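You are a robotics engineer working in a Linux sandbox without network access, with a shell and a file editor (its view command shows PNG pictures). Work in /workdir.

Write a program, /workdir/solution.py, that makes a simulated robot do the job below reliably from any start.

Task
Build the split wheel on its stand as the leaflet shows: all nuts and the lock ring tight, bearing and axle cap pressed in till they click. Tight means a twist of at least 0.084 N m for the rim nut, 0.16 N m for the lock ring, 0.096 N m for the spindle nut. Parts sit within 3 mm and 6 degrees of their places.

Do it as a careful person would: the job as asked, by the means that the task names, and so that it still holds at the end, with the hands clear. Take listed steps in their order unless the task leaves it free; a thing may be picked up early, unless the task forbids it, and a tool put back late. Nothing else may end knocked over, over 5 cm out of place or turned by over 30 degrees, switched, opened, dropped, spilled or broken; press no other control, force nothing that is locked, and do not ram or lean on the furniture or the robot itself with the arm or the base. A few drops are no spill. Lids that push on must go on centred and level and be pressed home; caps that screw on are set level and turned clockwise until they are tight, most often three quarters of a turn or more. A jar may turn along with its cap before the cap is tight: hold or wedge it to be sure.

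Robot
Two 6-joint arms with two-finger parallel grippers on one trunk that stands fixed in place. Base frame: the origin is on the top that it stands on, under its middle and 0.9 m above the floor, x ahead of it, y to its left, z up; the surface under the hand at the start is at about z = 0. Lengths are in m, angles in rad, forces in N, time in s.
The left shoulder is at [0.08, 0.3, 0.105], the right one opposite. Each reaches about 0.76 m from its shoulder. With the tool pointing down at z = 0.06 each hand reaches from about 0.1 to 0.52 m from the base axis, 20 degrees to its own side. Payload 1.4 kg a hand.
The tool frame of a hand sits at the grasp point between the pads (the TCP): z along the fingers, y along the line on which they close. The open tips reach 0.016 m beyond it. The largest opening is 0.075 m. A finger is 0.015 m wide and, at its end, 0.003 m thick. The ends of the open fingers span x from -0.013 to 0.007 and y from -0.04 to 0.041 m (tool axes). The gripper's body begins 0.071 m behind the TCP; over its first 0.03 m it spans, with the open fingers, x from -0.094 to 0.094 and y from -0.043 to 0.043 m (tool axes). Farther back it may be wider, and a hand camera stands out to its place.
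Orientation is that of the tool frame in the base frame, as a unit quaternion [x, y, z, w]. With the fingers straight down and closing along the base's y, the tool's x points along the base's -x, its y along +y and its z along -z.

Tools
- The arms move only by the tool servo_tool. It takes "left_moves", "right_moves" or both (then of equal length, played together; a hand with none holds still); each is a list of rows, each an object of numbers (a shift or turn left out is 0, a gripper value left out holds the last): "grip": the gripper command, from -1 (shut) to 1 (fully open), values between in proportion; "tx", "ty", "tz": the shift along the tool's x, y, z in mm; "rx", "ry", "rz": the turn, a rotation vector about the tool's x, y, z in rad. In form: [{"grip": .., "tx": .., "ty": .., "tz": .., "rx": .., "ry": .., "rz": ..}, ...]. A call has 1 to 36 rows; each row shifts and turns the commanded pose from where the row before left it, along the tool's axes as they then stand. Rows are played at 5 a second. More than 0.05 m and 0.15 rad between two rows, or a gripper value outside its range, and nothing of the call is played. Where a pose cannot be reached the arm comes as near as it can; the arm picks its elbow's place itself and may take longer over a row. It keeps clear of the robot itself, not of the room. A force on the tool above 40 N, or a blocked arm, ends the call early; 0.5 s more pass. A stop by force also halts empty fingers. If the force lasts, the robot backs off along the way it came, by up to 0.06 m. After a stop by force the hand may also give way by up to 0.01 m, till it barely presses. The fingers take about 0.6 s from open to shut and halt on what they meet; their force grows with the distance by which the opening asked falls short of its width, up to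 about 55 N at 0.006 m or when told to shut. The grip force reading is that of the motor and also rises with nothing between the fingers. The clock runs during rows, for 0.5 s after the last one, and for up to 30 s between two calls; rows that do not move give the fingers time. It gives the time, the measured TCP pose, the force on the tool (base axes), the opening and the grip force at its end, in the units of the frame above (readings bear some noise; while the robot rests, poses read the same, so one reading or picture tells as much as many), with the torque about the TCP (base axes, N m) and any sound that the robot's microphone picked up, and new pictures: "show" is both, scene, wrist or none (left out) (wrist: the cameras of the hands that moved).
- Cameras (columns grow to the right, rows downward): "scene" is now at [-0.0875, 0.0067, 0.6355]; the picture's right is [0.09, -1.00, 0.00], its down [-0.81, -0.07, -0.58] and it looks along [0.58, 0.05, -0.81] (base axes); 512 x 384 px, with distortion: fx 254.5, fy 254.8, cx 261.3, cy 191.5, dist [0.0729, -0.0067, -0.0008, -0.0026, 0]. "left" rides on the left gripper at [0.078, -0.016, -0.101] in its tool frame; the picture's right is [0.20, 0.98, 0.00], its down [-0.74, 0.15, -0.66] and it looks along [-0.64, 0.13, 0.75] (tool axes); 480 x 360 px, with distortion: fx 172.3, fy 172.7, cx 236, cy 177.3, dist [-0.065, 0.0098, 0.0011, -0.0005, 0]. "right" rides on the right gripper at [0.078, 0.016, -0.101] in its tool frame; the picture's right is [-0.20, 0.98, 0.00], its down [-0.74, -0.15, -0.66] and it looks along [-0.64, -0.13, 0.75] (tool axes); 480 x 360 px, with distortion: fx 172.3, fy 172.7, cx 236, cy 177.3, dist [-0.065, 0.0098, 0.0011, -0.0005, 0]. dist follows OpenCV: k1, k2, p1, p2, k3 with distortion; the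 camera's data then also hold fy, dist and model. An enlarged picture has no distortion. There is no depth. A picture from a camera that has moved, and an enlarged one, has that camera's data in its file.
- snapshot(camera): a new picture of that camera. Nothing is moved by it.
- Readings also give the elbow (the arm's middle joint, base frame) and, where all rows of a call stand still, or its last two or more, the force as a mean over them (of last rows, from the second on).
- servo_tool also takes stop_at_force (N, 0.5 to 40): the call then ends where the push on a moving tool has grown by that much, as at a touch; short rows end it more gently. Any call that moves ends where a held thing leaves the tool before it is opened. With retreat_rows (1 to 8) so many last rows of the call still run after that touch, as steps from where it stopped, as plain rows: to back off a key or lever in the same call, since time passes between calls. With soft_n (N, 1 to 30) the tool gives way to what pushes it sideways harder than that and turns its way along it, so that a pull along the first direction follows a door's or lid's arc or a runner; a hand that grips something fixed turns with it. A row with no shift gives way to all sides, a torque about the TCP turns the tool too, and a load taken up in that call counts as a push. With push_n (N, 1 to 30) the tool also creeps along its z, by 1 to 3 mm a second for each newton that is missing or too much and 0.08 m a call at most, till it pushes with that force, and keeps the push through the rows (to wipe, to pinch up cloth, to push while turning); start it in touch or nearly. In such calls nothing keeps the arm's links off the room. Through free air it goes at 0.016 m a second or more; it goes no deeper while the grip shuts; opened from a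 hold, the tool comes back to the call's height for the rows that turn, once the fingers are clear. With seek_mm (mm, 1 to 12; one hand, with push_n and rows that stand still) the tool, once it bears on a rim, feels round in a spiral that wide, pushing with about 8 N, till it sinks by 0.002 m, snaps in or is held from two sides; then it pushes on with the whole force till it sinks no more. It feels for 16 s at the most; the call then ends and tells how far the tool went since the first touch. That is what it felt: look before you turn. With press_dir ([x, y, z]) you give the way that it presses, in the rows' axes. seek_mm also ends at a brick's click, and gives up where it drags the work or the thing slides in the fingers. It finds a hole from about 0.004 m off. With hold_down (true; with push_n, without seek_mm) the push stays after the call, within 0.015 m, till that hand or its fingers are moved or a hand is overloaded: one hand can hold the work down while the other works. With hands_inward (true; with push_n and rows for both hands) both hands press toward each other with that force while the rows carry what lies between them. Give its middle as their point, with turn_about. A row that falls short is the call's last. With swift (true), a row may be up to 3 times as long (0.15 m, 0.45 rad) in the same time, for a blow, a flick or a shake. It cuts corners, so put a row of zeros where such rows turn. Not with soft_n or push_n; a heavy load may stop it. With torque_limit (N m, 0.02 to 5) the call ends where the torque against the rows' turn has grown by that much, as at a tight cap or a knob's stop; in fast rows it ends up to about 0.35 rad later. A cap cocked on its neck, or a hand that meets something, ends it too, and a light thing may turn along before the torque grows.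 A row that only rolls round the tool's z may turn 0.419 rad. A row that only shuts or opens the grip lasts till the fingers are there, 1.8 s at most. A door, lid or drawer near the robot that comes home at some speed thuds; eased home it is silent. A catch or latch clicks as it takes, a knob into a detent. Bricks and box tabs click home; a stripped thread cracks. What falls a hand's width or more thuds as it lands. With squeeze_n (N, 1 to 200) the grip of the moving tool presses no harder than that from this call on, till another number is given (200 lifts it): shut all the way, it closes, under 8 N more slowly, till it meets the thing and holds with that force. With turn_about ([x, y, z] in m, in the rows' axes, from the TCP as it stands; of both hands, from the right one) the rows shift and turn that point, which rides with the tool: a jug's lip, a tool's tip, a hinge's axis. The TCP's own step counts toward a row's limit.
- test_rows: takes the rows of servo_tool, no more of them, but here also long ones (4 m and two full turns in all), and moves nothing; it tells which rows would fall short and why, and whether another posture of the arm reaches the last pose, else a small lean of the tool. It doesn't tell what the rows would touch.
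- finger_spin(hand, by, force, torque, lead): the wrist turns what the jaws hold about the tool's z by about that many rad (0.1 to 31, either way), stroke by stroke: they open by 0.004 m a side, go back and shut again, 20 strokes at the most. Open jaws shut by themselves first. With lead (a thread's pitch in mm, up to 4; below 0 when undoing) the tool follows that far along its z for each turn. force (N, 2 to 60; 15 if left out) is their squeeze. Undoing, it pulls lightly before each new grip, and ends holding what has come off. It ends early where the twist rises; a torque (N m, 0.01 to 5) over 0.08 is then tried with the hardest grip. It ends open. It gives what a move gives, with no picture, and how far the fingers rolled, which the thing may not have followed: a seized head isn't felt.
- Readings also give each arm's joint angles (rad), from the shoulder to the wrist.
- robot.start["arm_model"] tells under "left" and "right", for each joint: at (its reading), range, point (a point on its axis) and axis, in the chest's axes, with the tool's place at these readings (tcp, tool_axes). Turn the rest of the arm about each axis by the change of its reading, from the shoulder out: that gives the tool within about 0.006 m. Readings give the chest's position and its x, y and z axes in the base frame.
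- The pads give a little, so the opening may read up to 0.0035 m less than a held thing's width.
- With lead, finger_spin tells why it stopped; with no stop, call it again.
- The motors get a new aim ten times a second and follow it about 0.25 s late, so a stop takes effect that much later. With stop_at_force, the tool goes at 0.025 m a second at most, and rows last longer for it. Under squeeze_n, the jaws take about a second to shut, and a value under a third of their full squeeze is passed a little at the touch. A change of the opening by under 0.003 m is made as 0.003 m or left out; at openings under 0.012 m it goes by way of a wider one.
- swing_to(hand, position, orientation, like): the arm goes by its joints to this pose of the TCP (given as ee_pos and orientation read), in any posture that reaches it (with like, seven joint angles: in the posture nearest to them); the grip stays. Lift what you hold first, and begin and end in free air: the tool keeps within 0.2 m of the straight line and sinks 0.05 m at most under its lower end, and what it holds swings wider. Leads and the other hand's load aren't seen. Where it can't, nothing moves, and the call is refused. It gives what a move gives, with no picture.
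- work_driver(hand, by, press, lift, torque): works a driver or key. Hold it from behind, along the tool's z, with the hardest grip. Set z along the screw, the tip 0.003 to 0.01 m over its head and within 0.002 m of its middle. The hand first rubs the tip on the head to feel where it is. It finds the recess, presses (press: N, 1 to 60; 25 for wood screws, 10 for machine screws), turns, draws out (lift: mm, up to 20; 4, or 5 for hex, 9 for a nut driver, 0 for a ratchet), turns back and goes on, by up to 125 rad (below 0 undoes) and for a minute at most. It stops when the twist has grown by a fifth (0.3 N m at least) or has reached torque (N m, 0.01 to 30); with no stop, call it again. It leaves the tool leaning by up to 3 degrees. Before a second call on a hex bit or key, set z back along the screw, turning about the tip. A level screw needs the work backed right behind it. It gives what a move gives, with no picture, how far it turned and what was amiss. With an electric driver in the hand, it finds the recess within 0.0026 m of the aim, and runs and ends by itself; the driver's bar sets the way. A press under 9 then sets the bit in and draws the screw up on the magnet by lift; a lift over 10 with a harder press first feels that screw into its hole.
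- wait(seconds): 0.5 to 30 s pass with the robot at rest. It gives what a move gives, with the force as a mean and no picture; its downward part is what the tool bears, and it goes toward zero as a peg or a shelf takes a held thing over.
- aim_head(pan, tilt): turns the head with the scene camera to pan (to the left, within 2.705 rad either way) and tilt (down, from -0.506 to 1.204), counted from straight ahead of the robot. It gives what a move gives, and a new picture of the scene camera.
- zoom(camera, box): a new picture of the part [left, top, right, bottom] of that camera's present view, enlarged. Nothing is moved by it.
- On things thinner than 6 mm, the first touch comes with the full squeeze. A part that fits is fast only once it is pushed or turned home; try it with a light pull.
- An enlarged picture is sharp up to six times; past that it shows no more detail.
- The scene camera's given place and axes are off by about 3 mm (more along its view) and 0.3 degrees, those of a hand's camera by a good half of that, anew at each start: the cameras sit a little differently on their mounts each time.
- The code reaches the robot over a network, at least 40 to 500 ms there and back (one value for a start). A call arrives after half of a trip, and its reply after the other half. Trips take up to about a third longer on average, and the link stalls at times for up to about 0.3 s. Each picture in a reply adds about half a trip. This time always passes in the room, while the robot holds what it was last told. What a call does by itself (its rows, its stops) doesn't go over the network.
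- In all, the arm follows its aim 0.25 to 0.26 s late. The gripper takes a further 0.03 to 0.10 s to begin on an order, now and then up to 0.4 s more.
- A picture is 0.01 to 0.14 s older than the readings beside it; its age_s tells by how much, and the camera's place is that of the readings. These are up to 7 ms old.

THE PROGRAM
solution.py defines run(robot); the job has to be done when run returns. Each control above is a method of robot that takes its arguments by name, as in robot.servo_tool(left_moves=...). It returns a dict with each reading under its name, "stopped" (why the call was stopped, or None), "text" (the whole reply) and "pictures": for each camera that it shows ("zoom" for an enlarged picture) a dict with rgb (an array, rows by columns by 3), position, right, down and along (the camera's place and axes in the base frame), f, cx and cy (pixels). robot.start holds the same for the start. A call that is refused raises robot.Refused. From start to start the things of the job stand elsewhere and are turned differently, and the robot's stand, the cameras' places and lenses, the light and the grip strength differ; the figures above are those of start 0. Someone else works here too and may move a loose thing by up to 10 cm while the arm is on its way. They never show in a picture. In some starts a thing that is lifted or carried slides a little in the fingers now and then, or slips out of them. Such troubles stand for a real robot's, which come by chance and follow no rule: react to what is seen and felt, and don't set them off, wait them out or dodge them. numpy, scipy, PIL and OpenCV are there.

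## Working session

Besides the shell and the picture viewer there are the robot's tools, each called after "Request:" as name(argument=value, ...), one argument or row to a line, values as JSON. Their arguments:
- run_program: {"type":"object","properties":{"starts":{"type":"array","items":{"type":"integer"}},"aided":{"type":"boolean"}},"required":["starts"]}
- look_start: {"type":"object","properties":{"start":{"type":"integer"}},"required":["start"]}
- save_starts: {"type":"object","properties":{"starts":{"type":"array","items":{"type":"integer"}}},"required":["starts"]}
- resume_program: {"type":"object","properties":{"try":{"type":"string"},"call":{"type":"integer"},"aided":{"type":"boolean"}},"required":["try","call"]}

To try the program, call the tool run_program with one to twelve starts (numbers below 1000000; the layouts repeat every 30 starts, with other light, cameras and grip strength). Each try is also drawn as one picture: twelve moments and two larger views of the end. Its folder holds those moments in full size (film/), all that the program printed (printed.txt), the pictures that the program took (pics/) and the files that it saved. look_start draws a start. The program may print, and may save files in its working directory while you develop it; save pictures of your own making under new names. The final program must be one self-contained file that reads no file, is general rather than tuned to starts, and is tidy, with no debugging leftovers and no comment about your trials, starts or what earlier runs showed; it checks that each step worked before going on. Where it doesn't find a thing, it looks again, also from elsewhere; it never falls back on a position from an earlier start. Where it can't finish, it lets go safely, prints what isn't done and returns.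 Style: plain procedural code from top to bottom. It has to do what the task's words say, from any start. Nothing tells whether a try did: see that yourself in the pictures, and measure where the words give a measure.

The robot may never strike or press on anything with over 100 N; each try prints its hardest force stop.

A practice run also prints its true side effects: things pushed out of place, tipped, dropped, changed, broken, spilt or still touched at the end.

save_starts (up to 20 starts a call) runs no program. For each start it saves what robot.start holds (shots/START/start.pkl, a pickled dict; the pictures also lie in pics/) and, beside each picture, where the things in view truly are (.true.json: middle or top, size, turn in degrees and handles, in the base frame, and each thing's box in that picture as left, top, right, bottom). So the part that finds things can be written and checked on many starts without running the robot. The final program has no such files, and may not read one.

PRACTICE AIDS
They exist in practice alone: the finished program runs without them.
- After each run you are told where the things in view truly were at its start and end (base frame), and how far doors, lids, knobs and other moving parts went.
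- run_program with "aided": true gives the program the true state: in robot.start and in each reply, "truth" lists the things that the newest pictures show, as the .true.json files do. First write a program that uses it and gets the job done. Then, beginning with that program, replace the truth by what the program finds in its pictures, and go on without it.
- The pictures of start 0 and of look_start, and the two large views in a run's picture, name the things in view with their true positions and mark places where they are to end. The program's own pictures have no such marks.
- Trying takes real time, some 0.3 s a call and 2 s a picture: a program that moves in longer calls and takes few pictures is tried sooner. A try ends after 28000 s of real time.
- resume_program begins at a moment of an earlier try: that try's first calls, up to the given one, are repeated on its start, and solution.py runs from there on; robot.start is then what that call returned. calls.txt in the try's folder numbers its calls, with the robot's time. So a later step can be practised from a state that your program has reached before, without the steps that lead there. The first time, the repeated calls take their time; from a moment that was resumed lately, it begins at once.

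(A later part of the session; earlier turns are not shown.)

```bash
cd /workdir; cat src/b_vision.py; cat rs.py; cat dv.py; cat t6.py
```

```text
# ---------------------------------------------------------------- pictures

def camera_pose(picture):
    T = pose(picture["position"])
    T[:3, :3] = Rotation.from_matrix(np.c_[picture["right"], picture["down"], picture["along"]]).as_matrix()
    return T


def view_of(picture, camera):
    """A picture without distortion, ready for matching, as taken from the given camera pose."""
    tones = cv2.GaussianBlur(picture["rgb"].astype(np.float32), (0, 0), 0.8)
    tones += 10
    return Thing(pose=camera, f=picture["f"], centre=np.array([picture["cx"], picture["cy"]]), rgb=picture["rgb"],
                 tones=np.sqrt(tones, out=tones), edges=None)


def project(view, points):
    seen = carried(inverse(view.pose), points)
    return view.centre + view.f * seen[..., :2] / np.maximum(seen[..., 2:], 1e-3)


def in_view(view, points, margin=4):
    pixels = project(view, points)
    return ((pixels > margin) & (pixels < np.array(view.rgb.shape[1::-1]) - 1 - margin)).all(-1)


def cropped(view, points):
    """The part of the view that holds the points."""
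    pixels, size = project(view, points), np.array(view.rgb.shape[1::-1])
    low = np.clip(pixels.min(0) - 8, 0, size - 16).astype(int)
    high = np.clip(pixels.max(0) + 8, low + 16, size).astype(int)
    window = np.s_[low[1]:high[1], low[0]:high[0]]
    return Thing(pose=view.pose, f=view.f, centre=view.centre - low, rgb=view.rgb[window], tones=view.tones[window],
                 edges=edges_of(view)[(slice(None),) + window])


def zoom_box(lens, camera, points, least):
    """The box of the plain picture that holds the points, at least so many pixels wide."""
    seen = carried(inverse(camera), points)
    xy = np.clip(seen[:, :2] / np.maximum(seen[:, 2:], 1e-3), -1.6, 1.6)
    r2 = (xy ** 2).sum(1, keepdims=True)
    pixels = [lens["cx"], lens["cy"]] + lens["f"] * xy * (1 + lens["dist"][0] * r2 + lens["dist"][1] * r2 ** 2)
    size = np.array(lens["rgb"].shape[1::-1])
    low, high = np.clip(pixels.min(0), 0, size), np.clip(pixels.max(0), 0, size)
    half = size * np.clip(((high - low) / size).max(), least / size[0], 0.8) / 2
    middle = np.clip((low + high) / 2, half, size - half)
    return [int(v) for v in np.r_[middle - half, middle + half]]


def pixel_index(pixels, shape):
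    return tuple(np.clip(pixels[..., k] + 0.5, 0, shape[-1 - k] - 1).astype(int) for k in (1, 0))


def edge_maps(tones):
    gx, gy = cv2.Sobel(tones, -1, 1, 0) / 8, cv2.Sobel(tones, -1, 0, 1) / 8
    xx, xy, yy = (np.einsum("vuc,vuc->vu", a, b) for a, b in ((gx, gx), (gx, gy), (gy, gy)))
    strength, direction = np.sqrt(xx + yy), np.arctan2(2 * xy, xx - yy)
    crest = np.clip(2.5 * (strength / (cv2.GaussianBlur(strength, (0, 0), 2.5) + 0.01) - 0.8), 0, 1)
    weight = 255 * crest * (xx + yy) / (xx + yy + 0.2 ** 2)
    return np.array([np.uint8(weight * np.exp(4 * (np.cos(direction - k * np.pi / 4) - 1)) + 0.5) for k in range(8)])


def edges_of(view):
    """Edge strength from 0 to 255 for each of eight directions; worked out in strips, to spare memory."""
    if view.edges is None:
        strips = []
        for left in range(0, view.rgb.shape[1], 480):
            overlap = min(left, 12)
            strips.append(edge_maps(view.tones[:, left - overlap:left + 492])[..., overlap:overlap + 480])
        view.edges = np.concatenate(strips, 2)
    return view.edges


def blurred_edges(view, blur):
    return np.array([cv2.GaussianBlur(m, (0, 0), blur) for m in edges_of(view)])


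def edge_pixels(view, points, tangents):
    """The pixels of points on edges, and the edges' normals there."""
    pixels = project(view, points)
    along = unit(project(view, points + 0.1 * MM * tangents) - pixels)
    return pixels, along[..., ::-1] * [1, -1]


def direction_bins(normals):
    return np.rint(np.arctan2(normals[..., 1], normals[..., 0]) / (np.pi / 8)).astype(int) % 8


def edge_support(maps, pixels, normals):
    """The mean edge strength, from 0 to 1, under rows of pixels, each in its direction."""
    return maps[(direction_bins(normals),) + pixel_index(pixels, maps.shape)].mean(-1) / 255


def nearest_edges(view, pixels, normals, reach):
    """How far along each normal the picture's edge lies, and whether there is one."""
    steps = np.arange(-reach - 1, reach + 1.1, 0.5)
    line = pixels[:, None] + steps[:, None] * normals[:, None]
    tones = np.stack([map_coordinates(view.tones[..., c], [line[..., 1], line[..., 0]], order=1, mode="nearest")
                      for c in range(view.tones.shape[2])], -1)
    slope = length(tones[:, 2:] - tones[:, :-2])
    peaks = (slope[:, 1:-1] >= slope[:, :-2]) & (slope[:, 1:-1] > slope[:, 2:])
    best = np.argmax(peaks * slope[:, 1:-1] * np.exp(-(steps[2:-2] / reach) ** 2), 1) + 1
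    a, b, c = (slope[np.arange(len(best)), best + k] for k in (-1, 0, 1))
    return steps[best + 1] + 0.25 * (a - c) / np.minimum(a - 2 * b + c, -1e-6), peaks.any(1) & (b > 0.12)


# ---------------------------------------------------------------- laying models on a picture

def fit_of(kind, T, doubt, free=False):
    """A pose to be fitted, with the covariance of what is expected. A free one is searched for by itself."""
    return Thing(kind=kind, pose=T, expected=T, doubt=doubt, left=doubt, free=free, match=0.0)


def viewer_at(T, doubt, arm=None):
    """The fit of what carries the camera: an arm's tool, with its fingers and load, or the camera alone."""
    viewer = fit_of(None, T, doubt)
    viewer.mount, viewer.width = (arm.mount, arm.width) if arm else (np.eye(4), None)
    viewer.load = [(arm.held.kind, arm.grip)] if arm and arm.held else []
    return viewer


def trace_edges(view, viewer, fits, others):
    """Gives each fit the points and tangents, in its own frame, of those of its edges that the view shows."""
    view.pose = viewer.pose @ viewer.mount
    eye = view.pose[:3, 3]
    solids = solids_of(fits + others) + [(kind, viewer.pose @ grip) for kind, grip in viewer.load]
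    for fit in fits:
        points, tangents = [], []
        for kind, T in solids_of([fit]):
            on, along = outline(kind, carried(inverse(T), eye[None])[0], 4 * length(T[:3, 3] - eye) / view.f)
            points.append(carried(T, on))
            tangents.append(along @ T[:3, :3].T)
        points, tangents = np.vstack(points), np.vstack(tangents)
        keep = in_view(view, points)
        if keep.any():
            keep[keep] = ~hidden(points[keep], viewer, solids)
        fit.points, fit.tangents = carried(inverse(fit.pose), points[keep]), tangents[keep] @ fit.pose[:3, :3]
        fit.count, fit.shown = keep.sum(), keep.mean()


def edges_in_place(fits):
    return (np.vstack([np.zeros((0, 3))] + [carried(fit.pose, fit.points) for fit in fits]),
            np.vstack([np.zeros((0, 3))] + [fit.tangents @ fit.pose[:3, :3].T for fit in fits]))


def pixel_motion(view, points, centre):
    """How the pixels of the points move with a step about the centre: an array of n x 2 x 6."""
    seen = carried(inverse(view.pose), points)
    axes = view.pose[:3, :3].T
    shift = view.f / seen[:, 2, None, None] * (axes[:2] - (seen[:, :2] / seen[:, 2:])[..., None] * axes[2])
    return np.concatenate([shift, np.cross((points - centre)[:, None], shift)], -1)


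def root_of(covariance):
    values, vectors = np.linalg.eigh(covariance)
    return vectors[:, values > 1e-12] * np.sqrt(values[values > 1e-12])


def search_step(view, fits, moved):
    """The step of the moved fit that best lays the fits' edges on the picture, by a random search that narrows."""
    points, tangents = edges_in_place(fits)
    root, rng = root_of(moved.doubt), np.random.default_rng(len(points))
    if len(points) < 12 or root.size == 0:
        return np.zeros(6)
    chosen = rng.permutation(len(points))[:350]
    pixels, normals = edge_pixels(view, points[chosen], tangents[chosen])
    motion = np.float32(pixel_motion(view, points[chosen], moved.pose[:3, 3]) @ root)
    effect = np.einsum("nai,naj->ij", motion, motion) / len(motion)
    mean, scatter, bins = np.zeros(len(effect)), np.eye(len(effect)), direction_bins(normals)
    for attempt in range(16):
        blur = np.sqrt(np.trace(effect @ scatter))
        if blur < 0.8:
            break
        shrink = int(np.clip(blur / 6, 1, min(view.rgb.shape[:2]) / 8))
        maps = [cv2.resize(m, None, fx=1 / shrink, fy=1 / shrink, interpolation=cv2.INTER_AREA) for m in edges_of(view)]
        maps = np.array([cv2.GaussianBlur(np.float32(m), (0, 0), max(0.2 * blur / shrink, 0.6)) for m in maps])
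        tries = np.float32(rng.multivariate_normal(mean, scatter, 1200 if attempt else 5000))
        u, v = (np.clip((pixels[:, k] + 0.5 + tries @ motion[:, k].T) / shrink, 0, maps.shape[2 - k] - 1).astype(int)
                for k in (0, 1))
        score = np.log(maps[bins, v, u].mean(1) + 0.025) - 0.006 * (tries ** 2).sum(1)
        elite = tries[np.argsort(-score)[:45]]
        mean, scatter = elite.mean(0), 0.2 * scatter + 0.9 * np.atleast_2d(np.cov(elite.T))
    return root @ mean


def search_turn(view, fit):
    """The turn about the fit's own axis that best lays its holes, studs and corners on the picture."""
    doubt = np.sqrt(fit.pose[:3, 2] @ fit.doubt[3:, 3:] @ fit.pose[:3, 2])
    telling = np.abs((unit(np.cross(UP, fit.points)) * fit.tangents).sum(1)) < 0.999
    if telling.sum() < 8 or doubt < 1.2 * DEG:
        return 0.0
    angles = np.linspace(-1, 1, 91) * min(3 * doubt, period_of(fit.kind) / 2)
    turned = np.array([fit.pose @ about_z(angle) for angle in angles])
    edges = edge_pixels(view, carried(turned, fit.points[telling]),
                        fit.tangents[telling] @ np.swapaxes(turned[:, :3, :3], 1, 2))
    return angles[np.argmax(edge_support(blurred_edges(view, 1.2), *edges) * np.exp(-0.02 * (angles / doubt) ** 2))]


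def refine(view, viewer, fits, reaches):
    """Draws the viewer and the fits to the nearest edges, looking so many pixels far in each round.

    Leaves in each its pose and remaining covariance, and in each fit the share of its edges that matched.
    """
    fits = [fit for fit in fits if len(fit.points)]
    movers = [viewer] + fits
    roots = [root_of(m.doubt) for m in movers]
    ends = np.cumsum([0] + [root.shape[1] for root in roots])
    columns = [slice(a, b) for a, b in zip(ends, ends[1:])]
    owner = np.repeat(np.arange(1, len(movers)), [len(fit.points) for fit in fits])
    for reach in reaches if fits else ():
        points, tangents = edges_in_place(fits)
        pixels, normals = edge_pixels(view, points, tangents)
        offsets, found = nearest_edges(view, pixels, normals, reach)
        found &= in_view(view, points, 2)
        rows, pull = np.zeros((len(points), ends[-1])), np.zeros(ends[-1])
        for k, (m, root, column) in enumerate(zip(movers, roots, columns)):
            own, sign = (owner > 0, -1) if m is viewer else (owner == k, 1)
            motion = pixel_motion(view, points[own], m.pose[:3, 3])
            rows[own, column] = sign * np.einsum("na,nai->ni", normals[own], motion) @ root
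            pull[column] = np.linalg.lstsq(root, difference(m.expected, m.pose), rcond=None)[0]
        change = np.zeros(ends[-1])
        for scale in reach / np.array([1.5, 2.5, 3.0]):
            weights = found / (1 + ((offsets - rows @ change) / scale) ** 2) ** 2 / 1.5 ** 2
            remaining = np.linalg.inv(rows.T @ (rows * weights[:, None]) + np.eye(ends[-1]))
            change = remaining @ (rows.T @ (weights * offsets) + pull)
        for m, root, column in zip(movers, roots, columns):
            m.pose, m.left = nudged(m.pose, root @ change[column]), root @ remaining[column, column] @ root.T
        matched = found & (np.abs(offsets - rows @ change) < 1.0)
        for k, fit in enumerate(fits, 1):
            fit.match = matched[owner == k].mean()
        view.pose = viewer.pose @ viewer.mount


def lay_on(view, viewer, fits, others):
    """Fits the viewer and the fits to the view, coarsely and then finely. The others only hide things."""
    trace_edges(view, viewer, fits, others)
    free, landmarks = [fit for fit in fits if fit.free], [fit for fit in fits if not fit.free]
    enough = sum(fit.count for fit in landmarks) > 150
    viewer.pose = nudged(viewer.pose, -search_step(view, landmarks if enough else fits, viewer))
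    view.pose = viewer.pose @ viewer.mount
    for fit in free:
        fit.pose = nudged(fit.pose, search_step(view, [fit], fit))
    trace_edges(view, viewer, fits, others)
    refine(view, viewer, fits, (4, 3))
    for fit in free:
        fit.pose = fit.pose @ about_z(search_turn(view, fit))
    trace_edges(view, viewer, fits, others)
    refine(view, viewer, fits, (2.5, 2, 2))
"""replay helpers for pictures saved by a run"""
from dv import *
import dv
def pic(f):
    p=json.load(open(f[:-4]+'.json'));p['rgb']=np.array(Image.open(f).convert('RGB'));return p
def surveys(d):
    fs=sorted(glob.glob(d+'/pics/*.png'));out=[]
    for k,f in enumerate(fs):
        if f.endswith('scene.png') and not f.endswith('000_scene.png'):
            t=fs[k+1:k+11]
            if len(t)==10 and all('zoom' in x for x in t): out.append([pic(x) for x in t])
    return out
def prepared(tiles):
    w=empty_world();v=dv.overview(tiles,tiles[0]['position']);v.viewer,v.gain=viewer_at(v.pose,spread()),1.0
    if not dv.find_board(w,v): return None,v
    v.gain=dv.colour_gain(w,v,1.0);w.leaflet,bb=dv.find_leaflet(w,v);w.boxes=[w.board,w.leaflet,bb];return w,v
import sys,glob,pickle,time,json,os
import numpy as np, cv2
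from PIL import Image
np.set_printoptions(precision=2,suppress=True,linewidth=190)
_src=''.join(open(f).read() for f in sorted(glob.glob('/workdir/src/*.py')))
open('/tmp/all.py','w').write(_src)
exec(compile(_src,'/tmp/all.py','exec'),globals())
def tile(ims,cols,out='/tmp/m.png'):
    h=max(i.shape[0] for i in ims);w=max(i.shape[1] for i in ims)
    M=np.zeros((h*((len(ims)+cols-1)//cols),w*cols,3),np.uint8)
    for k,i in enumerate(ims): M[k//cols*h:k//cols*h+i.shape[0],k%cols*w:k%cols*w+i.shape[1]]=i
    Image.fromarray(M).save(out)
TRUE=[('hub',.314,.092,.009),('tyre',.324,.294,.009),('disc spacer',.244,-.01,.009),('lock ring',.244,-.08,.009),('hub bearing',.308,-.022,.009),('axle spacer',.308,-.07,.009),('wide washer',.23,.176,.018),('spindle nut',.219,.114,.009),('spacer tube',.24,-.158,.009),('axle cap',.402,.186,.009),('outer rim',.352,-.178,.009),('brake rotor',.262,-.279,.019)]+[('rim washer',x,.422,.018) for x in(.272,.312,.352,.392)]+[('rim nut',x,y,.009) for x in(.36,.402) for y in(-.018,-.062)]
def mmdeg(x): return np.r_[x[:3]*1000,np.degrees(x[3:])]
def empty_world(start=None):
    kinds=['hub']+sorted((p.kind for p in places_on(np.eye(4))),key=list(SHAPES).index)
    w=Thing(robot=None,arms=[make_arm(start,n) for n in('left','right')] if start else [],arm=None,parts=[Thing(kind=k,pose=None,state="lost",misses=[],searched=[]) for k in kinds],boxes=[],scene_error=np.eye(4),scene_gain=1.0,clicks=0)
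    w.hub=w.parts[0];return w
def load_survey(s,run='010'):
    lens,tiles,T=pickle.load(open(f'/workdir/runs/{run}_start{s}/survey.pkl','rb'))
    v=overview(tiles,lens['position']);v.viewer=viewer_at(v.pose,spread());return v
def draw_parts(view,viewer,parts,held=None):
    im=view.rgb.clip(0,255).astype(np.uint8).copy();fits=[fit_of(p.kind,p.pose,spread()) for p in parts]
    trace_edges(view,viewer,fits,[])
    sets=[(f,(255,0,255)) for f in fits]
    if held:
        load,viewer.load=viewer.load,[];h=fit_of(held.kind,held.pose,spread());trace_edges(view,viewer,[h],fits);viewer.load=load;sets.append((h,(0,255,0)))
    for f,c in sets:
        uv=np.rint(project(view,carried(f.pose,f.points))).astype(int);im[uv[:,1],uv[:,0]]=c
    return im
LEAF=Thing(pose=pose((0.428+0.15*np.tan(12*DEG),0.029,0.15),(0,12*DEG,0)),size=np.array([0.01,0.44,0.307]))
def old_view(s,n,run='010'):
    """an old logged hand view as (world, arm, view, wanted part) of the present code"""
    b,name,pic,wanted,gd=pickle.load(open(f'/workdir/runs/{run}_start{s}/v{n:04d}.pkl','rb'));o=pickle.loads(b)
    w=empty_world(pickle.load(open(f'/workdir/shots/{s}/start.pkl','rb')));oa=[a for a in o.arms if a.name==name][0];a=[a for a in w.arms if a.name==name][0]
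    a.__dict__.update({k:v for k,v in oa.__dict__.items() if k in a.__dict__});a.anchor=a.grip
    w.parts=o.parts;w.hub=o.parts[0];w.board=Thing(pose=pose((.314,.054,.0045)),size=BOARD_SIZE);w.leaflet=LEAF;w.boxes=[w.board,LEAF];w.arm=a
    for p in w.parts: p.state={'fitted':'placed'}.get(p.state,p.state)
    w.hub.state='fixed'
    for k,*p in TRUE:
        if 'peg' in SHAPES[k]: w.parts.append(Thing(kind=SHAPES[k]['peg'],pose=pose((p[0],p[1],.009)),state='fixed',doubt=spread(0.5,0.1)))
    return w,a,view_of(pic,modelled_tool(a)@a.mount),(w.parts[wanted[0][0]] if wanted else None)
def crop_at(view,T,r,size=300,im=None):
    c=project(view,T[None,:3,3])[0];h=r*view.f/length(T[:3,3]-view.pose[:3,3]);k=size/(2*h)
    M=np.array([[k,0,size/2-k*c[0]],[0,k,size/2-k*c[1]]])
    return cv2.warpAffine((view.rgb if im is None else im).clip(0,255).astype(np.uint8),M,(size,size),flags=cv2.INTER_CUBIC),M
def crop_fit(view,fit,r,size=300):
    im,M=crop_at(view,fit.pose,r,size)
    for u in project(view,carried(fit.pose,fit.points))@M[:,:2].T+M[:,2]: cv2.circle(im,tuple(np.rint(u).astype(int).tolist()),1,(255,0,255),-1)
    cv2.putText(im,'%.2f n%d'%(fit.match,fit.count),(3,14),0,0.5,(255,255,0),1)
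    return im
def upgrade(w):
    for x in w.arms: x.__dict__.setdefault('girth',0.0);x.__dict__.setdefault('ways_back',[])
    for p in w.parts: p.__dict__.setdefault('misses',[]);p.__dict__.setdefault('searched',[])
    return w
def logged(run,s,n):
    b,name,pic,wanted,doubt=pickle.load(open(f'/workdir/runs/{run}_start{s}/v{n:04d}.pkl','rb'));w=pickle.loads(b);a=[a for a in w.arms if a.name==name][0]
    upgrade(w)
    return w,a,view_of(pic,modelled_tool(a)@a.mount),(w.parts[wanted[0]] if wanted else None),doubt
from t5 import *
def put(arm,q):
    arm.q=q;arm.reading=arm.aim=links(arm,q)[1][0];arm.parked=False
def parkpose(arm):
    side=np.sign(arm.points[0,1]);return pointing_down((0.17,0.47*side,0.17),side,0.15)
def seen_share(w,arm,part,T,width=0):
    vw=viewer_at(T,spread(),arm);vw.width=width;pts=carried(part.pose,surface_points(part.kind));top=pts[pts[:,2]>pts[:,2].max()-MM]
    return 1-hidden(top,vw,solids_of(standing(w,[part]))).mean()
if __name__=='__main__':
  for xy in [(362,9.5),(360,8),(364,11),(365,8),(360,12)]:
    w,nut,pl=stage_world(131,9);nut.pose=pose(np.r_[xy,9]*MM);w.arm=w.arms[1];t=time.time()
    print(xy,'carry',plan_carry(w,nut,pl) is not None,'lift',plan_lift(w,nut) is not None,end=' ')
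    p=plan_nudge(w,nut)
    if not p: print('no nudge');continue
    a=p.arm;T=p.start@DRAWN_BACK;q=joints_for(a,T)[0][0];put(a,q);a.width=0.0
    print(a.name,'cost %.1f'%p.cost,'shift',p.shift*1000,'cam',(T@a.mount)[:3,3]*1000,'z',T[:3,2],'q',np.degrees(q),'seen %.2f'%seen_share(w,a,nut,T),'%.0fs'%(time.time()-t))
    for up in (0,.016,.03,.05,.08):
        q=within_reach(a,raised(T,up),0.03)
        if q is None: print('  up',up,'none');continue
        put(a,q);r=find_route(w,a,parkpose(a),OPENING);print('  up',up,np.degrees(q),'gap %.0f/%.0f'%tuple(1000*clearance(w,a,q[None],x)[0] for x in(0,OPENING)),'route',r is not None,[x is not None for x in way_up(a,tool_pose(a),.135)])
```

```bash
cd /workdir; ls runs | cut -d_ -f1 | uniq -c | tr '\n' ' '; echo; for f in runs/*/log.txt; do n=$(grep -c " look m=" $f); grep -E " look m=.*dtool.*dtool" $f | sed "s|^|$(dirname $f | cut -d/ -f2) |" | sed -E 's/TRUTH[^m]*//g; s/ +/ /g' | cut -c1-300; done > /tmp/wide.txt; wc -l /tmp/wide.txt; cat runs/*/log.txt | grep -c " look m="; cat /tmp/wide.txt | tail -70
```

```text
      1 002       1 003       1 004       1 005       1 006       3 007       1 008       4 009      12 010      12 011       1 012       4 013      12 014      12 015      12 016      12 017      12 018      12 022       6 023 
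16 /tmp/wide.txt
8181
011_start9 66 135.3 look m=0.15 n=267 dtool [0.44 0.32 0.04 0.00 -0.02 0.02] | disc spacer m=0.19 n=202 d [-5.8 -4.2 -0.01 0.00 0.00 0.00] m=0.63 n=402 dtool [-7.3 12.1 -19.0 3.4 2.3 -0.27] | disc spacer m=0.96 n=200 d [0.57 -1.7 0.04 0.00 0.00 0.00] 
011_start9 68 137.6 look m=0.07 n=328 dtool [-0.30 -0.79 1.4 -0.05 0.00 -0.03] | disc spacer m=0.07 n=328 d [0.04 0.53 -0.05 0.00 0.00 0.00] m=0.93 n=224 dtool [8.0 -15.3 20.3 -3.4 -2.3 -0.19] | disc spacer m=0.93 n=224 d [-0.14 0.23 -0.01 0.00 0.00 0.00] 
013_start0 171 270.7 look m=0.36 n=209 dtool [-0.38 -0.37 -0.58 -0.01 0.05 -0.04] m=0.23 n=108 dtool [-3.6 -2.4 -20.0 1.2 1.7 -0.37] | held m=0.93 n=82 d [2.5 0.22 -1.1 -0.04 -0.45 -0.34] MOVED UNPLACED 
013_start1 34 61.2 look m=0.44 n=440 dtool [0.08 0.86 0.10 -0.07 -0.11 0.10] | tyre m=0.26 n=321 d [-7.5 -10.2 -0.05 0.00 0.00 0.00] m=0.75 n=412 dtool [27.6 11.7 0.75 0.36 -0.38 1.3] | tyre m=0.99 n=283 d [-3.8 -1.6 -0.01 0.00 0.00 0.00] 
013_start1 41 71.8 look m=0.17 n=210 dtool [-0.12 0.28 0.08 0.04 -0.01 -0.07] m=0.79 n=171 dtool [-24.1 -10.6 2.9 -0.92 1.7 -0.39] | held m=0.98 n=267 d [1.6 0.74 0.29 -0.06 -0.17 -0.00] 
014_start5 221 414.6 look m=0.48 n=153 dtool [0.11 0.83 -1.3 0.21 0.10 0.01] m=0.58 n=158 dtool [-2.8 9.2 5.1 0.24 0.34 0.00] | held m=0.76 n=92 d [0.44 0.36 0.46 0.32 -0.25 -0.00] 
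014_start6 34 70.1 look m=0.45 n=516 dtool [0.00 -0.06 0.05 -0.07 -0.09 0.08] | tyre m=0.24 n=315 d [-1.3 -2.5 -0.03 0.00 0.00 0.00] m=0.46 n=516 dtool [0.31 -0.17 0.04 -0.07 -0.14 0.22] | tyre m=0.25 n=315 d [-1.1 -2.5 -0.02 0.00 0.00 0.00] 
015_start1 54 107.9 look m=0.40 n=430 dtool [1.3 -0.42 0.76 -0.17 -0.20 0.10] | tyre m=0.24 n=317 d [-6.8 -4.9 -0.14 0.00 0.00 0.00] m=0.41 n=430 dtool [1.4 -0.28 0.71 -0.24 -0.20 0.12] | tyre m=0.24 n=317 d [-6.6 -4.9 -0.12 0.00 0.00 0.00] 
015_start1 256 425.3 look m=0.47 n=151 dtool [-0.91 -0.37 -0.34 -0.04 0.07 0.05] | axle cap m=0.41 n=70 d [-1.7 1.8 -0.04 0.00 -0.00 2.6] m=0.67 n=138 dtool [0.00 0.28 0.25 -1.0 0.08 0.81] | axle cap m=0.38 n=68 d [-0.92 1.9 -0.03 0.00 0.00 2.9] 
015_start6 215 438.6 look m=0.45 n=272 dtool [-0.14 0.17 0.54 -0.00 -0.08 -0.04] m=0.47 n=276 dtool [-1.6 3.0 3.3 -0.38 0.74 0.25] 
023_start1 62 125.8 look m=0.46 n=443 dtool [-0.56 0.96 0.04 -0.14 -0.08 0.11] | tyre m=0.26 n=311 d [-1.6 -12.0 -0.03 0.00 0.00 0.00] m=0.67 n=462 dtool [22.4 14.7 0.71 0.27 -0.22 1.5] | tyre m=0.99 n=288 d [-1.1 -1.3 0.02 0.00 0.00 0.00] 
023_start1 68 133.9 look m=0.41 n=433 dtool [-0.03 -0.12 -0.60 -0.19 0.38 0.10] | tyre m=0.44 n=310 d [-0.86 -0.21 -0.11 0.00 0.00 0.00] m=0.76 n=441 dtool [0.88 0.33 2.6 0.30 -0.63 -0.26] | tyre m=0.97 n=311 d [-0.06 -0.31 -0.03 0.00 0.00 0.00] 
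023_start1 73 143.2 look m=0.34 n=414 dtool [0.06 -0.04 -0.19 0.09 -0.09 -0.15] | tyre m=0.39 n=315 d [2.4 1.1 0.07 0.00 0.00 0.00] m=0.89 n=363 dtool [-0.67 -1.8 -6.6 -0.44 1.1 -0.24] | tyre m=0.98 n=319 d [1.5 0.99 0.04 0.00 0.00 0.00] 
023_start1 75 146.1 look m=0.33 n=440 dtool [-2.8 0.58 -0.88 0.09 0.13 0.37] | tyre m=0.41 n=277 d [0.10 -0.01 0.07 0.00 0.00 0.00] m=0.27 n=407 dtool [-18.8 -11.5 -0.28 -1.4 1.9 -0.25] | tyre m=0.21 n=292 d [0.28 0.09 -0.02 0.00 0.00 0.00] 
023_start1 78 149.8 look m=0.21 n=218 dtool [-3.4 -0.46 0.01 0.03 0.07 0.58] m=0.53 n=190 dtool [-19.7 -12.0 1.9 -1.2 1.5 -0.33] UNPLACED 
023_start1 87 164.1 look m=0.19 n=205 dtool [-0.38 -0.25 -0.45 -0.00 0.05 -0.03] m=0.66 n=163 dtool [-20.9 -11.8 1.9 -1.1 1.7 0.14] | held m=0.97 n=265 d [3.0 1.3 -0.35 -0.20 -0.22 -0.00] 
```

```bash
cd /workdir; grep -E "PRINT [ET]|=plan_nudge|find |CHECKPOINT|RESULT|force|=plan_lift" runs/023_start0/log.txt | awk '$1>=153' | cut -c1-200 | head -60; for s in 2 7; do echo "=== $s"; grep -E "PRINT [ET]|=plan_nudge|find |CHECKPOINT|RESULT|force|=plan_lift" runs/023_start$s/log.txt | awk '$1>=60'| cut -c1-200 | head -70; done
```

```text
 153  308.6 RESULT rim nut [-75.3 92.2 -61.0 0.00 0.00 149.7] TRUTH [275.0 221.0 23.0] t179 y-120.0
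 153  308.6 PRINT EXP freed rim nut
 153  308.6 CHECKPOINT rim nut
 153  308.6  =plan_lift rim nut -> None  
 153  308.6  =plan_nudge rim nut -> nudge right [304.0 2.1 23.8] yaw -15 lean 48 by [37.7 -10.1 0.00] sink 0.0 blind 0 cost 7.4  2.6s
 161  328.9  find rim nut [354.2 4.0 9.0] yaw -28 lean 0 TRUTH [354.0 1.0 14.0] t0 y-62.0 0.3s
 161  328.9  =plan_lift rim nut -> None  
 161  328.9  =plan_nudge rim nut -> nudge right [319.0 2.2 23.8] yaw -15 lean 48 by [28.0 -7.5 0.00] sink 0.0 blind 0 cost 8.0  4.0s
 168  344.7  find rim nut [358.6 3.5 9.0] yaw -25 lean 0 TRUTH [359.0 1.0 14.0] t0 y-61.0 0.4s
 168  344.7  =plan_lift rim nut -> None  
 168  344.7  =plan_nudge rim nut -> nudge right [323.3 1.7 23.8] yaw -15 lean 48 by [23.2 -6.2 0.00] sink 0.0 blind 0 cost 8.7  3.1s
 175  358.9  find rim nut [359.7 3.9 9.0] yaw -27 lean 0 TRUTH [360.0 1.0 14.0] t0 y-60.0 0.5s
 175  358.9  =plan_lift rim nut -> None  
 175  358.9  =plan_nudge rim nut -> nudge right [324.5 2.0 23.8] yaw -15 lean 48 by [23.2 -6.2 0.00] sink 0.0 blind 0 cost 8.9  3.8s
 179  368.9 PRINT Trouble with the rim nut: it is not where it was.
 193  378.6  find rim nut [357.2 -3.1 15.5] yaw 88 lean 90 TRUTH [360.0 1.0 14.0] t0 y-60.0 2.3s
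 193  378.6  =plan_lift rim nut -> None  
 193  378.6  =plan_nudge rim nut -> nudge right [313.9 2.3 23.8] yaw -15 lean 48 by [23.2 -6.2 0.00] sink 0.0 blind 0 cost 8.8  4.0s
 195  393.1 PRINT Trouble with the rim nut: it is not where it was.
 198  396.4  find rim nut [359.4 4.0 9.0] yaw 29 lean 0 TRUTH [360.0 1.0 14.0] t0 y-60.0 0.4s
 198  396.4  =plan_lift rim nut -> None  
 198  396.4  =plan_nudge rim nut -> nudge right [324.2 2.2 23.8] yaw -15 lean 48 by [23.2 -6.2 0.00] sink 0.0 blind 0 cost 8.8  4.8s
 205  412.8  find rim nut [362.1 4.8 9.0] yaw -27 lean 0 TRUTH [363.0 2.0 14.0] t0 y-60.0 0.4s
 205  412.8  =plan_lift rim nut -> None  
 205  412.8  =plan_nudge rim nut -> nudge right [335.2 0.17 24.9] yaw -6 lean 50 by [23.2 -6.2 0.00] sink 0.0 blind 0 cost 10.1  4.7s
 212  430.2  find rim nut [374.9 5.2 9.0] yaw 23 lean 0 TRUTH [376.0 3.0 14.0] t0 y-63.0 0.4s
 212  430.2  =plan_lift rim nut -> None  
 212  430.2  =plan_nudge rim nut -> None  
 212  430.2 PRINT Trouble with the rim nut: it can't be reached.
 226  440.5  find rim nut [375.7 5.7 9.0] yaw 7 lean 0 TRUTH [376.0 3.0 14.0] t0 y-63.0 1.7s
 226  440.5  =plan_lift rim nut -> None  
 226  440.5  =plan_nudge rim nut -> None  
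 226  440.5 PRINT Trouble with the rim nut: it can't be reached.
 229  448.4  find rim nut False 2.7s
 232  458.8  find rim nut [375.0 -1.4 15.5] yaw 111 lean 90 TRUTH [376.0 3.0 14.0] t0 y-63.0 2.4s
 232  458.8  =plan_lift rim nut -> plan right cost 50.3 pitch 80  
 235  474.3 PRINT Trouble with the rim nut: it is not where it was.
 238  477.9  find rim nut False 3.1s
 241  492.2  find rim nut [384.2 5.7 17.9] yaw 108 lean 106 TRUTH [376.0 3.0 14.0] t0 y-63.0 2.2s
 241  492.2  =plan_lift rim nut -> None  
 241  492.2  =plan_nudge rim nut -> None  
 241  492.2 PRINT Trouble with the rim nut: it can't be reached.
 244  497.9  find rim nut False 2.2s
 247  510.3  find rim nut False 0.5s
 249  516.9  find rim nut [369.6 3.6 15.5] yaw -11 lean 90 TRUTH [376.0 3.0 14.0] t0 y-63.0 0.8s
 249  516.9  =plan_lift rim nut -> None  
 249  516.9  =plan_nudge rim nut -> None  
 249  516.9 PRINT Trouble with the rim nut: it can't be reached.
 252  521.1  find rim nut False 2.4s
 255  534.9  find rim nut False 1.7s
 257  542.4  find rim nut False 0.5s
 259  549.4  find rim nut False 3.6s
 261  559.7  find rim nut False 1.2s
 263  566.3  find rim nut False 2.8s
 265  573.3  find rim nut False 0.3s
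 268  583.8  find rim nut False 0.3s
 270  590.1  find rim nut False 3.1s
 273  603.7  find rim nut False 0.2s
 275  609.8  find rim nut False 1.3s
 277  618.0  find rim nut False 0.3s
=== 2
  70  150.3 RESULT axle spacer [-15.5 -92.5 -96.0 -0.00 -0.00 -104.9] TRUTH [296.0 -2.0 25.0] t1 y166.0
  70  150.3 CHECKPOINT tyre
  96  198.6 RESULT tyre [0.51 -0.15 0.62 -0.09 0.13 -30.8] TRUTH [314.0 92.0 47.0] t0 y-121.0
  96  198.6 CHECKPOINT rim nut
  96  198.6  =plan_lift rim nut -> None  
  96  198.6  =plan_nudge rim nut -> nudge right [344.2 -2.4 28.5] yaw 22 lean 38 by [28.0 7.5 0.00] sink 0.0 blind 0 cost 11.7  3.1s
 108  227.8  find rim nut [388.4 17.5 9.0] yaw -9 lean 0 TRUTH [384.0 17.0 14.0] t0 y82.0 0.5s
 108  227.8  =plan_lift rim nut -> None  
 108  227.8  =plan_nudge rim nut -> None  
 108  227.8  =plan_lift rim nut -> plan left cost 17.9 pitch 35  
 123  261.5 RESULT rim nut [35.1 -109.8 -61.0 0.00 0.00 -8.5] TRUTH [384.0 17.0 14.0] t0 y82.0
 123  261.5 PRINT EXP freed rim nut
 123  261.5 CHECKPOINT axle spacer
 123  261.5  =plan_lift axle spacer -> None  
 123  261.5  =plan_nudge axle spacer -> nudge right [295.8 -9.8 34.5] yaw -39 lean 50 by [-85.7 49.5 0.00] sink 6.0 blind 0 cost 12.6  3.1s
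 135  293.4  find axle spacer False 2.4s
 147  303.1  find axle spacer [302.7 -0.45 9.0] yaw -0 lean 0 TRUTH [299.0 0.00 14.0] t0 y164.0 0.6s
 147  303.1  =plan_lift axle spacer -> None  
 147  303.1  =plan_nudge axle spacer -> nudge right [296.2 -9.7 34.5] yaw -39 lean 50 by [-90.1 52.0 0.00] sink 6.0 blind 0 cost 11.2  2.9s
 158  335.8  find axle spacer False 3.1s
 170  346.1  find axle spacer [302.2 0.10 9.0] yaw -0 lean 0 TRUTH [299.0 0.00 14.0] t0 y164.0 0.7s
 170  346.1  =plan_lift axle spacer -> None  
 170  346.1  =plan_nudge axle spacer -> nudge right [295.7 -9.1 34.5] yaw -39 lean 50 by [-85.7 49.5 0.00] sink 6.0 blind 0 cost 11.6  2.9s
 181  378.9  find axle spacer False 3.1s
 193  389.2  find axle spacer [301.8 0.41 9.0] yaw -0 lean 0 TRUTH [298.0 0.00 14.0] t0 y164.0 0.5s
 193  389.2  =plan_lift axle spacer -> None  
 193  389.2  =plan_nudge axle spacer -> nudge right [295.3 -8.8 34.5] yaw -39 lean 50 by [-85.7 49.5 0.00] sink 6.0 blind 0 cost 11.5  2.7s
 204  422.3  find axle spacer False 2.9s
 216  432.4  find axle spacer [302.2 2.9 9.0] yaw -0 lean 0 TRUTH [299.0 3.0 14.0] t0 y179.0 0.7s
 216  432.4  =plan_lift axle spacer -> None  
 216  432.4  =plan_nudge axle spacer -> nudge right [292.5 -7.4 32.3] yaw 136 lean 62 by [-85.7 49.5 0.00] sink 6.0 blind 0 cost 11.9  3.7s
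 220  452.8 PRINT Trouble with the axle spacer: it is not where it was.
 223  456.7  find axle spacer [302.5 4.2 9.0] yaw -0 lean 0 TRUTH [299.0 3.0 14.0] t0 y179.0 3.0s
 223  456.7  =plan_lift axle spacer -> None  
 223  456.7  =plan_nudge axle spacer -> None  4.0s
 223  456.7  =plan_lift hub bearing -> plan right cost 6.7 pitch 10  1.0s
 237  498.3 RESULT axle spacer [-15.3 -87.8 -96.0 0.00 0.00 0.15] TRUTH [299.0 3.0 14.0] t0 y179.0
 237  498.3 PRINT EXP freed axle spacer
=== 7
  77  166.5 RESULT disc spacer [-58.0 -83.1 -69.0 0.00 0.00 0.12] TRUTH [253.0 8.0 28.0] t10 y-89.0
  77  166.5 CHECKPOINT tyre
 107  224.6 RESULT tyre [0.29 -0.53 0.53 -0.15 0.13 -30.6] TRUTH [314.0 92.0 47.0] t0 y-121.0
 107  224.6 CHECKPOINT rim nut
 107  224.6  =plan_lift rim nut -> None  
 107  224.6  =plan_nudge rim nut -> nudge right [336.0 2.9 25.0] yaw 17 lean 57 by [34.0 0.00 0.00] sink 0.0 blind 0 cost 11.3  3.0s
 119  255.8  find rim nut [370.8 21.6 9.0] yaw -17 lean 0 TRUTH [370.0 19.0 14.0] t0 y73.0 0.5s
 119  255.8  =plan_lift rim nut -> None  
 119  255.8  =plan_nudge rim nut -> nudge right [366.3 8.1 32.4] yaw 11 lean 67 by [23.2 -6.2 0.00] sink 6.0 blind 0 cost 14.9  9.7s
 130  287.6  find rim nut [385.2 10.3 15.1] yaw 139 lean 90 TRUTH [380.0 11.0 16.0] t90 y49.0 1.8s
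 130  287.6  =plan_lift rim nut -> None  
 130  287.6  =plan_nudge rim nut -> None  
 130  287.6  =plan_lift rim nut -> plan left cost 12.1 pitch 10  
 145  330.4 RESULT rim nut [36.3 -119.2 -54.9 -99.9 70.2 121.6] TRUTH [380.0 11.0 16.0] t90 y49.0
 145  330.4 PRINT EXP freed rim nut
 145  330.4 CHECKPOINT disc spacer
 145  330.4  =plan_lift disc spacer -> plan left cost 6.6 pitch 10  
 152  346.8 PRINT Trouble with the disc spacer: there is no room to put it down.
 160  398.0 RESULT disc spacer [-22.9 176.1 -69.0 0.00 0.00 104.7] TRUTH [284.0 272.0 26.0] t39 y26.0
 160  398.0 PRINT EXP freed disc spacer
```

```bash
cd /workdir; sed -n 372,440p runs/023_start0/log.txt | grep -v "^.\{12\} *look\|HOME_IN\|CALL_UP\|PARK" | cut -c1-200
```

```text
 153  308.6 CHECKPOINT rim nut
 153  308.6 RELOCATE rim nut
 153  308.6  =plan_lift rim nut -> None  
 153  308.6  =plan_nudge rim nut -> nudge right [304.0 2.1 23.8] yaw -15 lean 48 by [37.7 -10.1 0.00] sink 0.0 blind 0 cost 7.4  2.6s
 153  308.6  NUDGE rim nut nudge right [304.0 2.1 23.8] yaw -15 lean 48 by [37.7 -10.1 0.00] sink 0.0 blind 0 cost 7.4
 154  315.1      > l 13  F [0.50 -0.70 -0.70] Tq [0.00 0.03 0.01] w 74.9 gf 0.0 z 170.2 q5,7 [1.4 -0.02]  
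 154  315.1     =travel left [170.0 470.0 170.0] yaw 57 0.075 -> None miss [-2.7 -0.58 0.35 0.32 0.19 0.10] lag [-2.8 -0.55 0.42] 
 155  320.0    > r 18  F [-0.30 0.70 0.40] Tq [-0.01 0.02 0.00] w 0.0 gf 41.8 z 55.2 q5,7 [0.02 0.94]  
 155  320.0   =travel right [296.3 -26.6 50.6] yaw -15 0 -> None miss [0.55 -1.1 -1.5 -0.15 0.53 -0.01] lag [0.59 -1.1 -1.4] 
 157  323.3    > r 11  F [0.50 -0.50 0.40] Tq [0.00 0.01 0.01] w 0.0 gf 42.8 z 25.9 q5,7 [-0.13 1.0]  
 157  323.3   =move right [303.6 1.6 23.8] yaw -15 0.005 -> None miss [0.82 2.6 1.3 0.12 -0.44 -0.15] lag [1.4 1.3 -0.53] 
 158  324.1    > r 1  F [0.10 0.30 -0.10] Tq [0.00 0.03 0.00] w 0.0 gf 42.1 z 25.9 q5,7 [-0.13 1.0]  
 158  324.1   =move right [303.6 1.6 23.8] yaw -15 -> None miss [0.82 2.6 1.3 0.12 -0.44 -0.15] lag [1.4 1.3 -0.53] 
 159  326.7    > r 10  F [-2.4 -0.80 0.40] Tq [-0.04 0.04 -0.04] w 0.0 gf 42.4 z 25.2 q5,7 [-0.05 0.92]  
 159  326.7   =move right [341.3 -8.5 23.8] yaw -15 0.005 -> None miss [0.98 2.1 2.1 0.32 -0.45 -0.03] lag [1.5 0.66 0.30] 
 160  328.9    > r 8  F [0.10 -0.10 -1.3] Tq [0.01 -0.02 -0.01] w 0.0 gf 41.8 z 48.9 q5,7 [0.09 0.85]  
 160  328.9   =move right [332.8 -39.2 48.7] yaw -15 -> None miss [0.21 1.2 3.2 0.29 -0.33 0.09] lag [0.69 -0.08 1.8] 
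 160  328.9 LOCATE rim nut rim nut
 161  328.9  find rim nut [354.2 4.0 9.0] yaw -28 lean 0 TRUTH [354.0 1.0 14.0] t0 y-62.0 0.3s
 161  328.9 RELOCATE rim nut
 161  328.9  =plan_lift rim nut -> None  
 161  328.9  =plan_nudge rim nut -> nudge right [319.0 2.2 23.8] yaw -15 lean 48 by [28.0 -7.5 0.00] sink 0.0 blind 0 cost 8.0  4.0s
 161  328.9  NUDGE rim nut nudge right [319.0 2.2 23.8] yaw -15 lean 48 by [28.0 -7.5 0.00] sink 0.0 blind 0 cost 8.0
 162  336.2    > r 4  F [0.20 0.10 0.30] Tq [0.02 0.02 0.01] w 0.0 gf 42.9 z 53.8 q5,7 [0.05 0.92]  
 162  336.2   =travel right [311.3 -26.5 50.6] yaw -15 0 -> None miss [0.01 1.3 0.30 0.08 -0.41 -0.05] lag [-0.04 1.3 0.30] 
 164  339.4    > r 11  F [-1.7 -1.6 0.50] Tq [0.01 0.02 0.06] w 0.0 gf 41.8 z 28.4 q5,7 [-0.12 0.98]  
 164  339.4   =move right [318.5 2.2 23.8] yaw -15 0.005 -> None miss [2.2 -0.58 -0.90 0.13 0.45 -0.01] lag [2.0 0.76 -0.29] 
 165  340.2    > r 1  F [-0.50 -0.40 0.30] Tq [0.03 -0.01 0.02] w 0.0 gf 42.6 z 28.6 q5,7 [-0.12 0.98]  
 165  340.2   =move right [318.5 2.2 23.8] yaw -15 -> None miss [2.2 -0.58 -1.1 0.13 0.44 -0.01] lag [2.0 0.76 -0.49] 
 166  342.5    > r 8  F [-0.70 -0.20 0.20] Tq [0.00 0.01 -0.01] w 0.0 gf 42.9 z 31.6 q5,7 [-0.06 0.93]  
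 166  342.5   =move right [346.5 -5.3 23.8] yaw -15 0.005 -> None miss [2.3 -2.4 -3.9 -0.40 0.58 -0.23] lag [2.3 -0.92 -3.4] 
 167  344.7    > r 8  F [-1.5 0.10 0.00] Tq [0.03 0.02 0.01] w 0.0 gf 42.0 z 56.0 q5,7 [0.07 0.87]  
 167  344.7   =move right [336.4 -31.8 54.2] yaw -14 -> None miss [1.2 -1.4 2.1 0.18 0.21 0.10] lag [1.2 -0.07 2.4] 
 167  344.7 LOCATE rim nut rim nut
 168  344.7  find rim nut [358.6 3.5 9.0] yaw -25 lean 0 TRUTH [359.0 1.0 14.0] t0 y-61.0 0.4s
 168  344.7 RELOCATE rim nut
 168  344.7  =plan_lift rim nut -> None  
 168  344.7  =plan_nudge rim nut -> nudge right [323.3 1.7 23.8] yaw -15 lean 48 by [23.2 -6.2 0.00] sink 0.0 blind 0 cost 8.7  3.1s
 168  344.7  NUDGE rim nut nudge right [323.3 1.7 23.8] yaw -15 lean 48 by [23.2 -6.2 0.00] sink 0.0 blind 0 cost 8.7
 169  350.8    > r 3  F [0.50 0.30 -0.50] Tq [0.00 0.01 0.02] w 0.0 gf 42.4 z 52.7 q5,7 [0.04 0.90]  
 169  350.8   =travel right [315.7 -27.0 50.6] yaw -15 0 -> None miss [0.11 0.78 1.7 0.12 -0.15 -0.36] lag [0.04 0.80 1.7] 
 171  353.9    > r 10  F [-1.1 -1.3 -0.20] Tq [-0.01 0.03 0.03] w 0.0 gf 42.6 z 29.4 q5,7 [-0.11 0.98]  
 171  353.9   =move right [322.7 1.8 23.8] yaw -15 0.005 -> None miss [1.7 0.89 -2.0 0.01 0.22 0.27] lag [1.8 1.8 0.05] 
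 172  354.7    > r 1  F [0.60 -0.10 -0.50] Tq [-0.01 0.03 -0.01] w 0.0 gf 42.9 z 29.5 q5,7 [-0.11 0.98]  
 172  354.7   =move right [322.7 1.8 23.8] yaw -15 -> None miss [1.6 0.98 -2.1 0.01 0.22 0.27] lag [1.7 1.9 -0.05] 
 173  356.7    > r 7  F [-1.2 -0.20 -0.30] Tq [0.02 -0.06 0.03] w 0.0 gf 42.5 z 31.1 q5,7 [-0.06 0.94]  
 173  356.7   =move right [345.9 -4.5 23.8] yaw -15 0.005 -> None miss [0.86 -1.6 -3.5 -0.31 0.19 0.11] lag [1.0 -0.65 -1.5] 
 174  358.9    > r 8  F [0.50 0.50 0.20] Tq [-0.03 -0.03 -0.04] w 0.0 gf 41.9 z 57.6 q5,7 [0.08 0.88]  
 174  358.9   =move right [337.2 -31.7 53.9] yaw -15 -> None miss [-0.60 -0.56 0.13 0.24 -0.20 0.43] lag [-0.56 0.25 1.9] 
 174  358.9 LOCATE rim nut rim nut
 175  358.9  find rim nut [359.7 3.9 9.0] yaw -27 lean 0 TRUTH [360.0 1.0 14.0] t0 y-60.0 0.5s
 175  358.9 RELOCATE rim nut
 175  358.9  =plan_lift rim nut -> None  
 175  358.9  =plan_nudge rim nut -> nudge right [324.5 2.0 23.8] yaw -15 lean 48 by [23.2 -6.2 0.00] sink 0.0 blind 0 cost 8.9  3.8s
```

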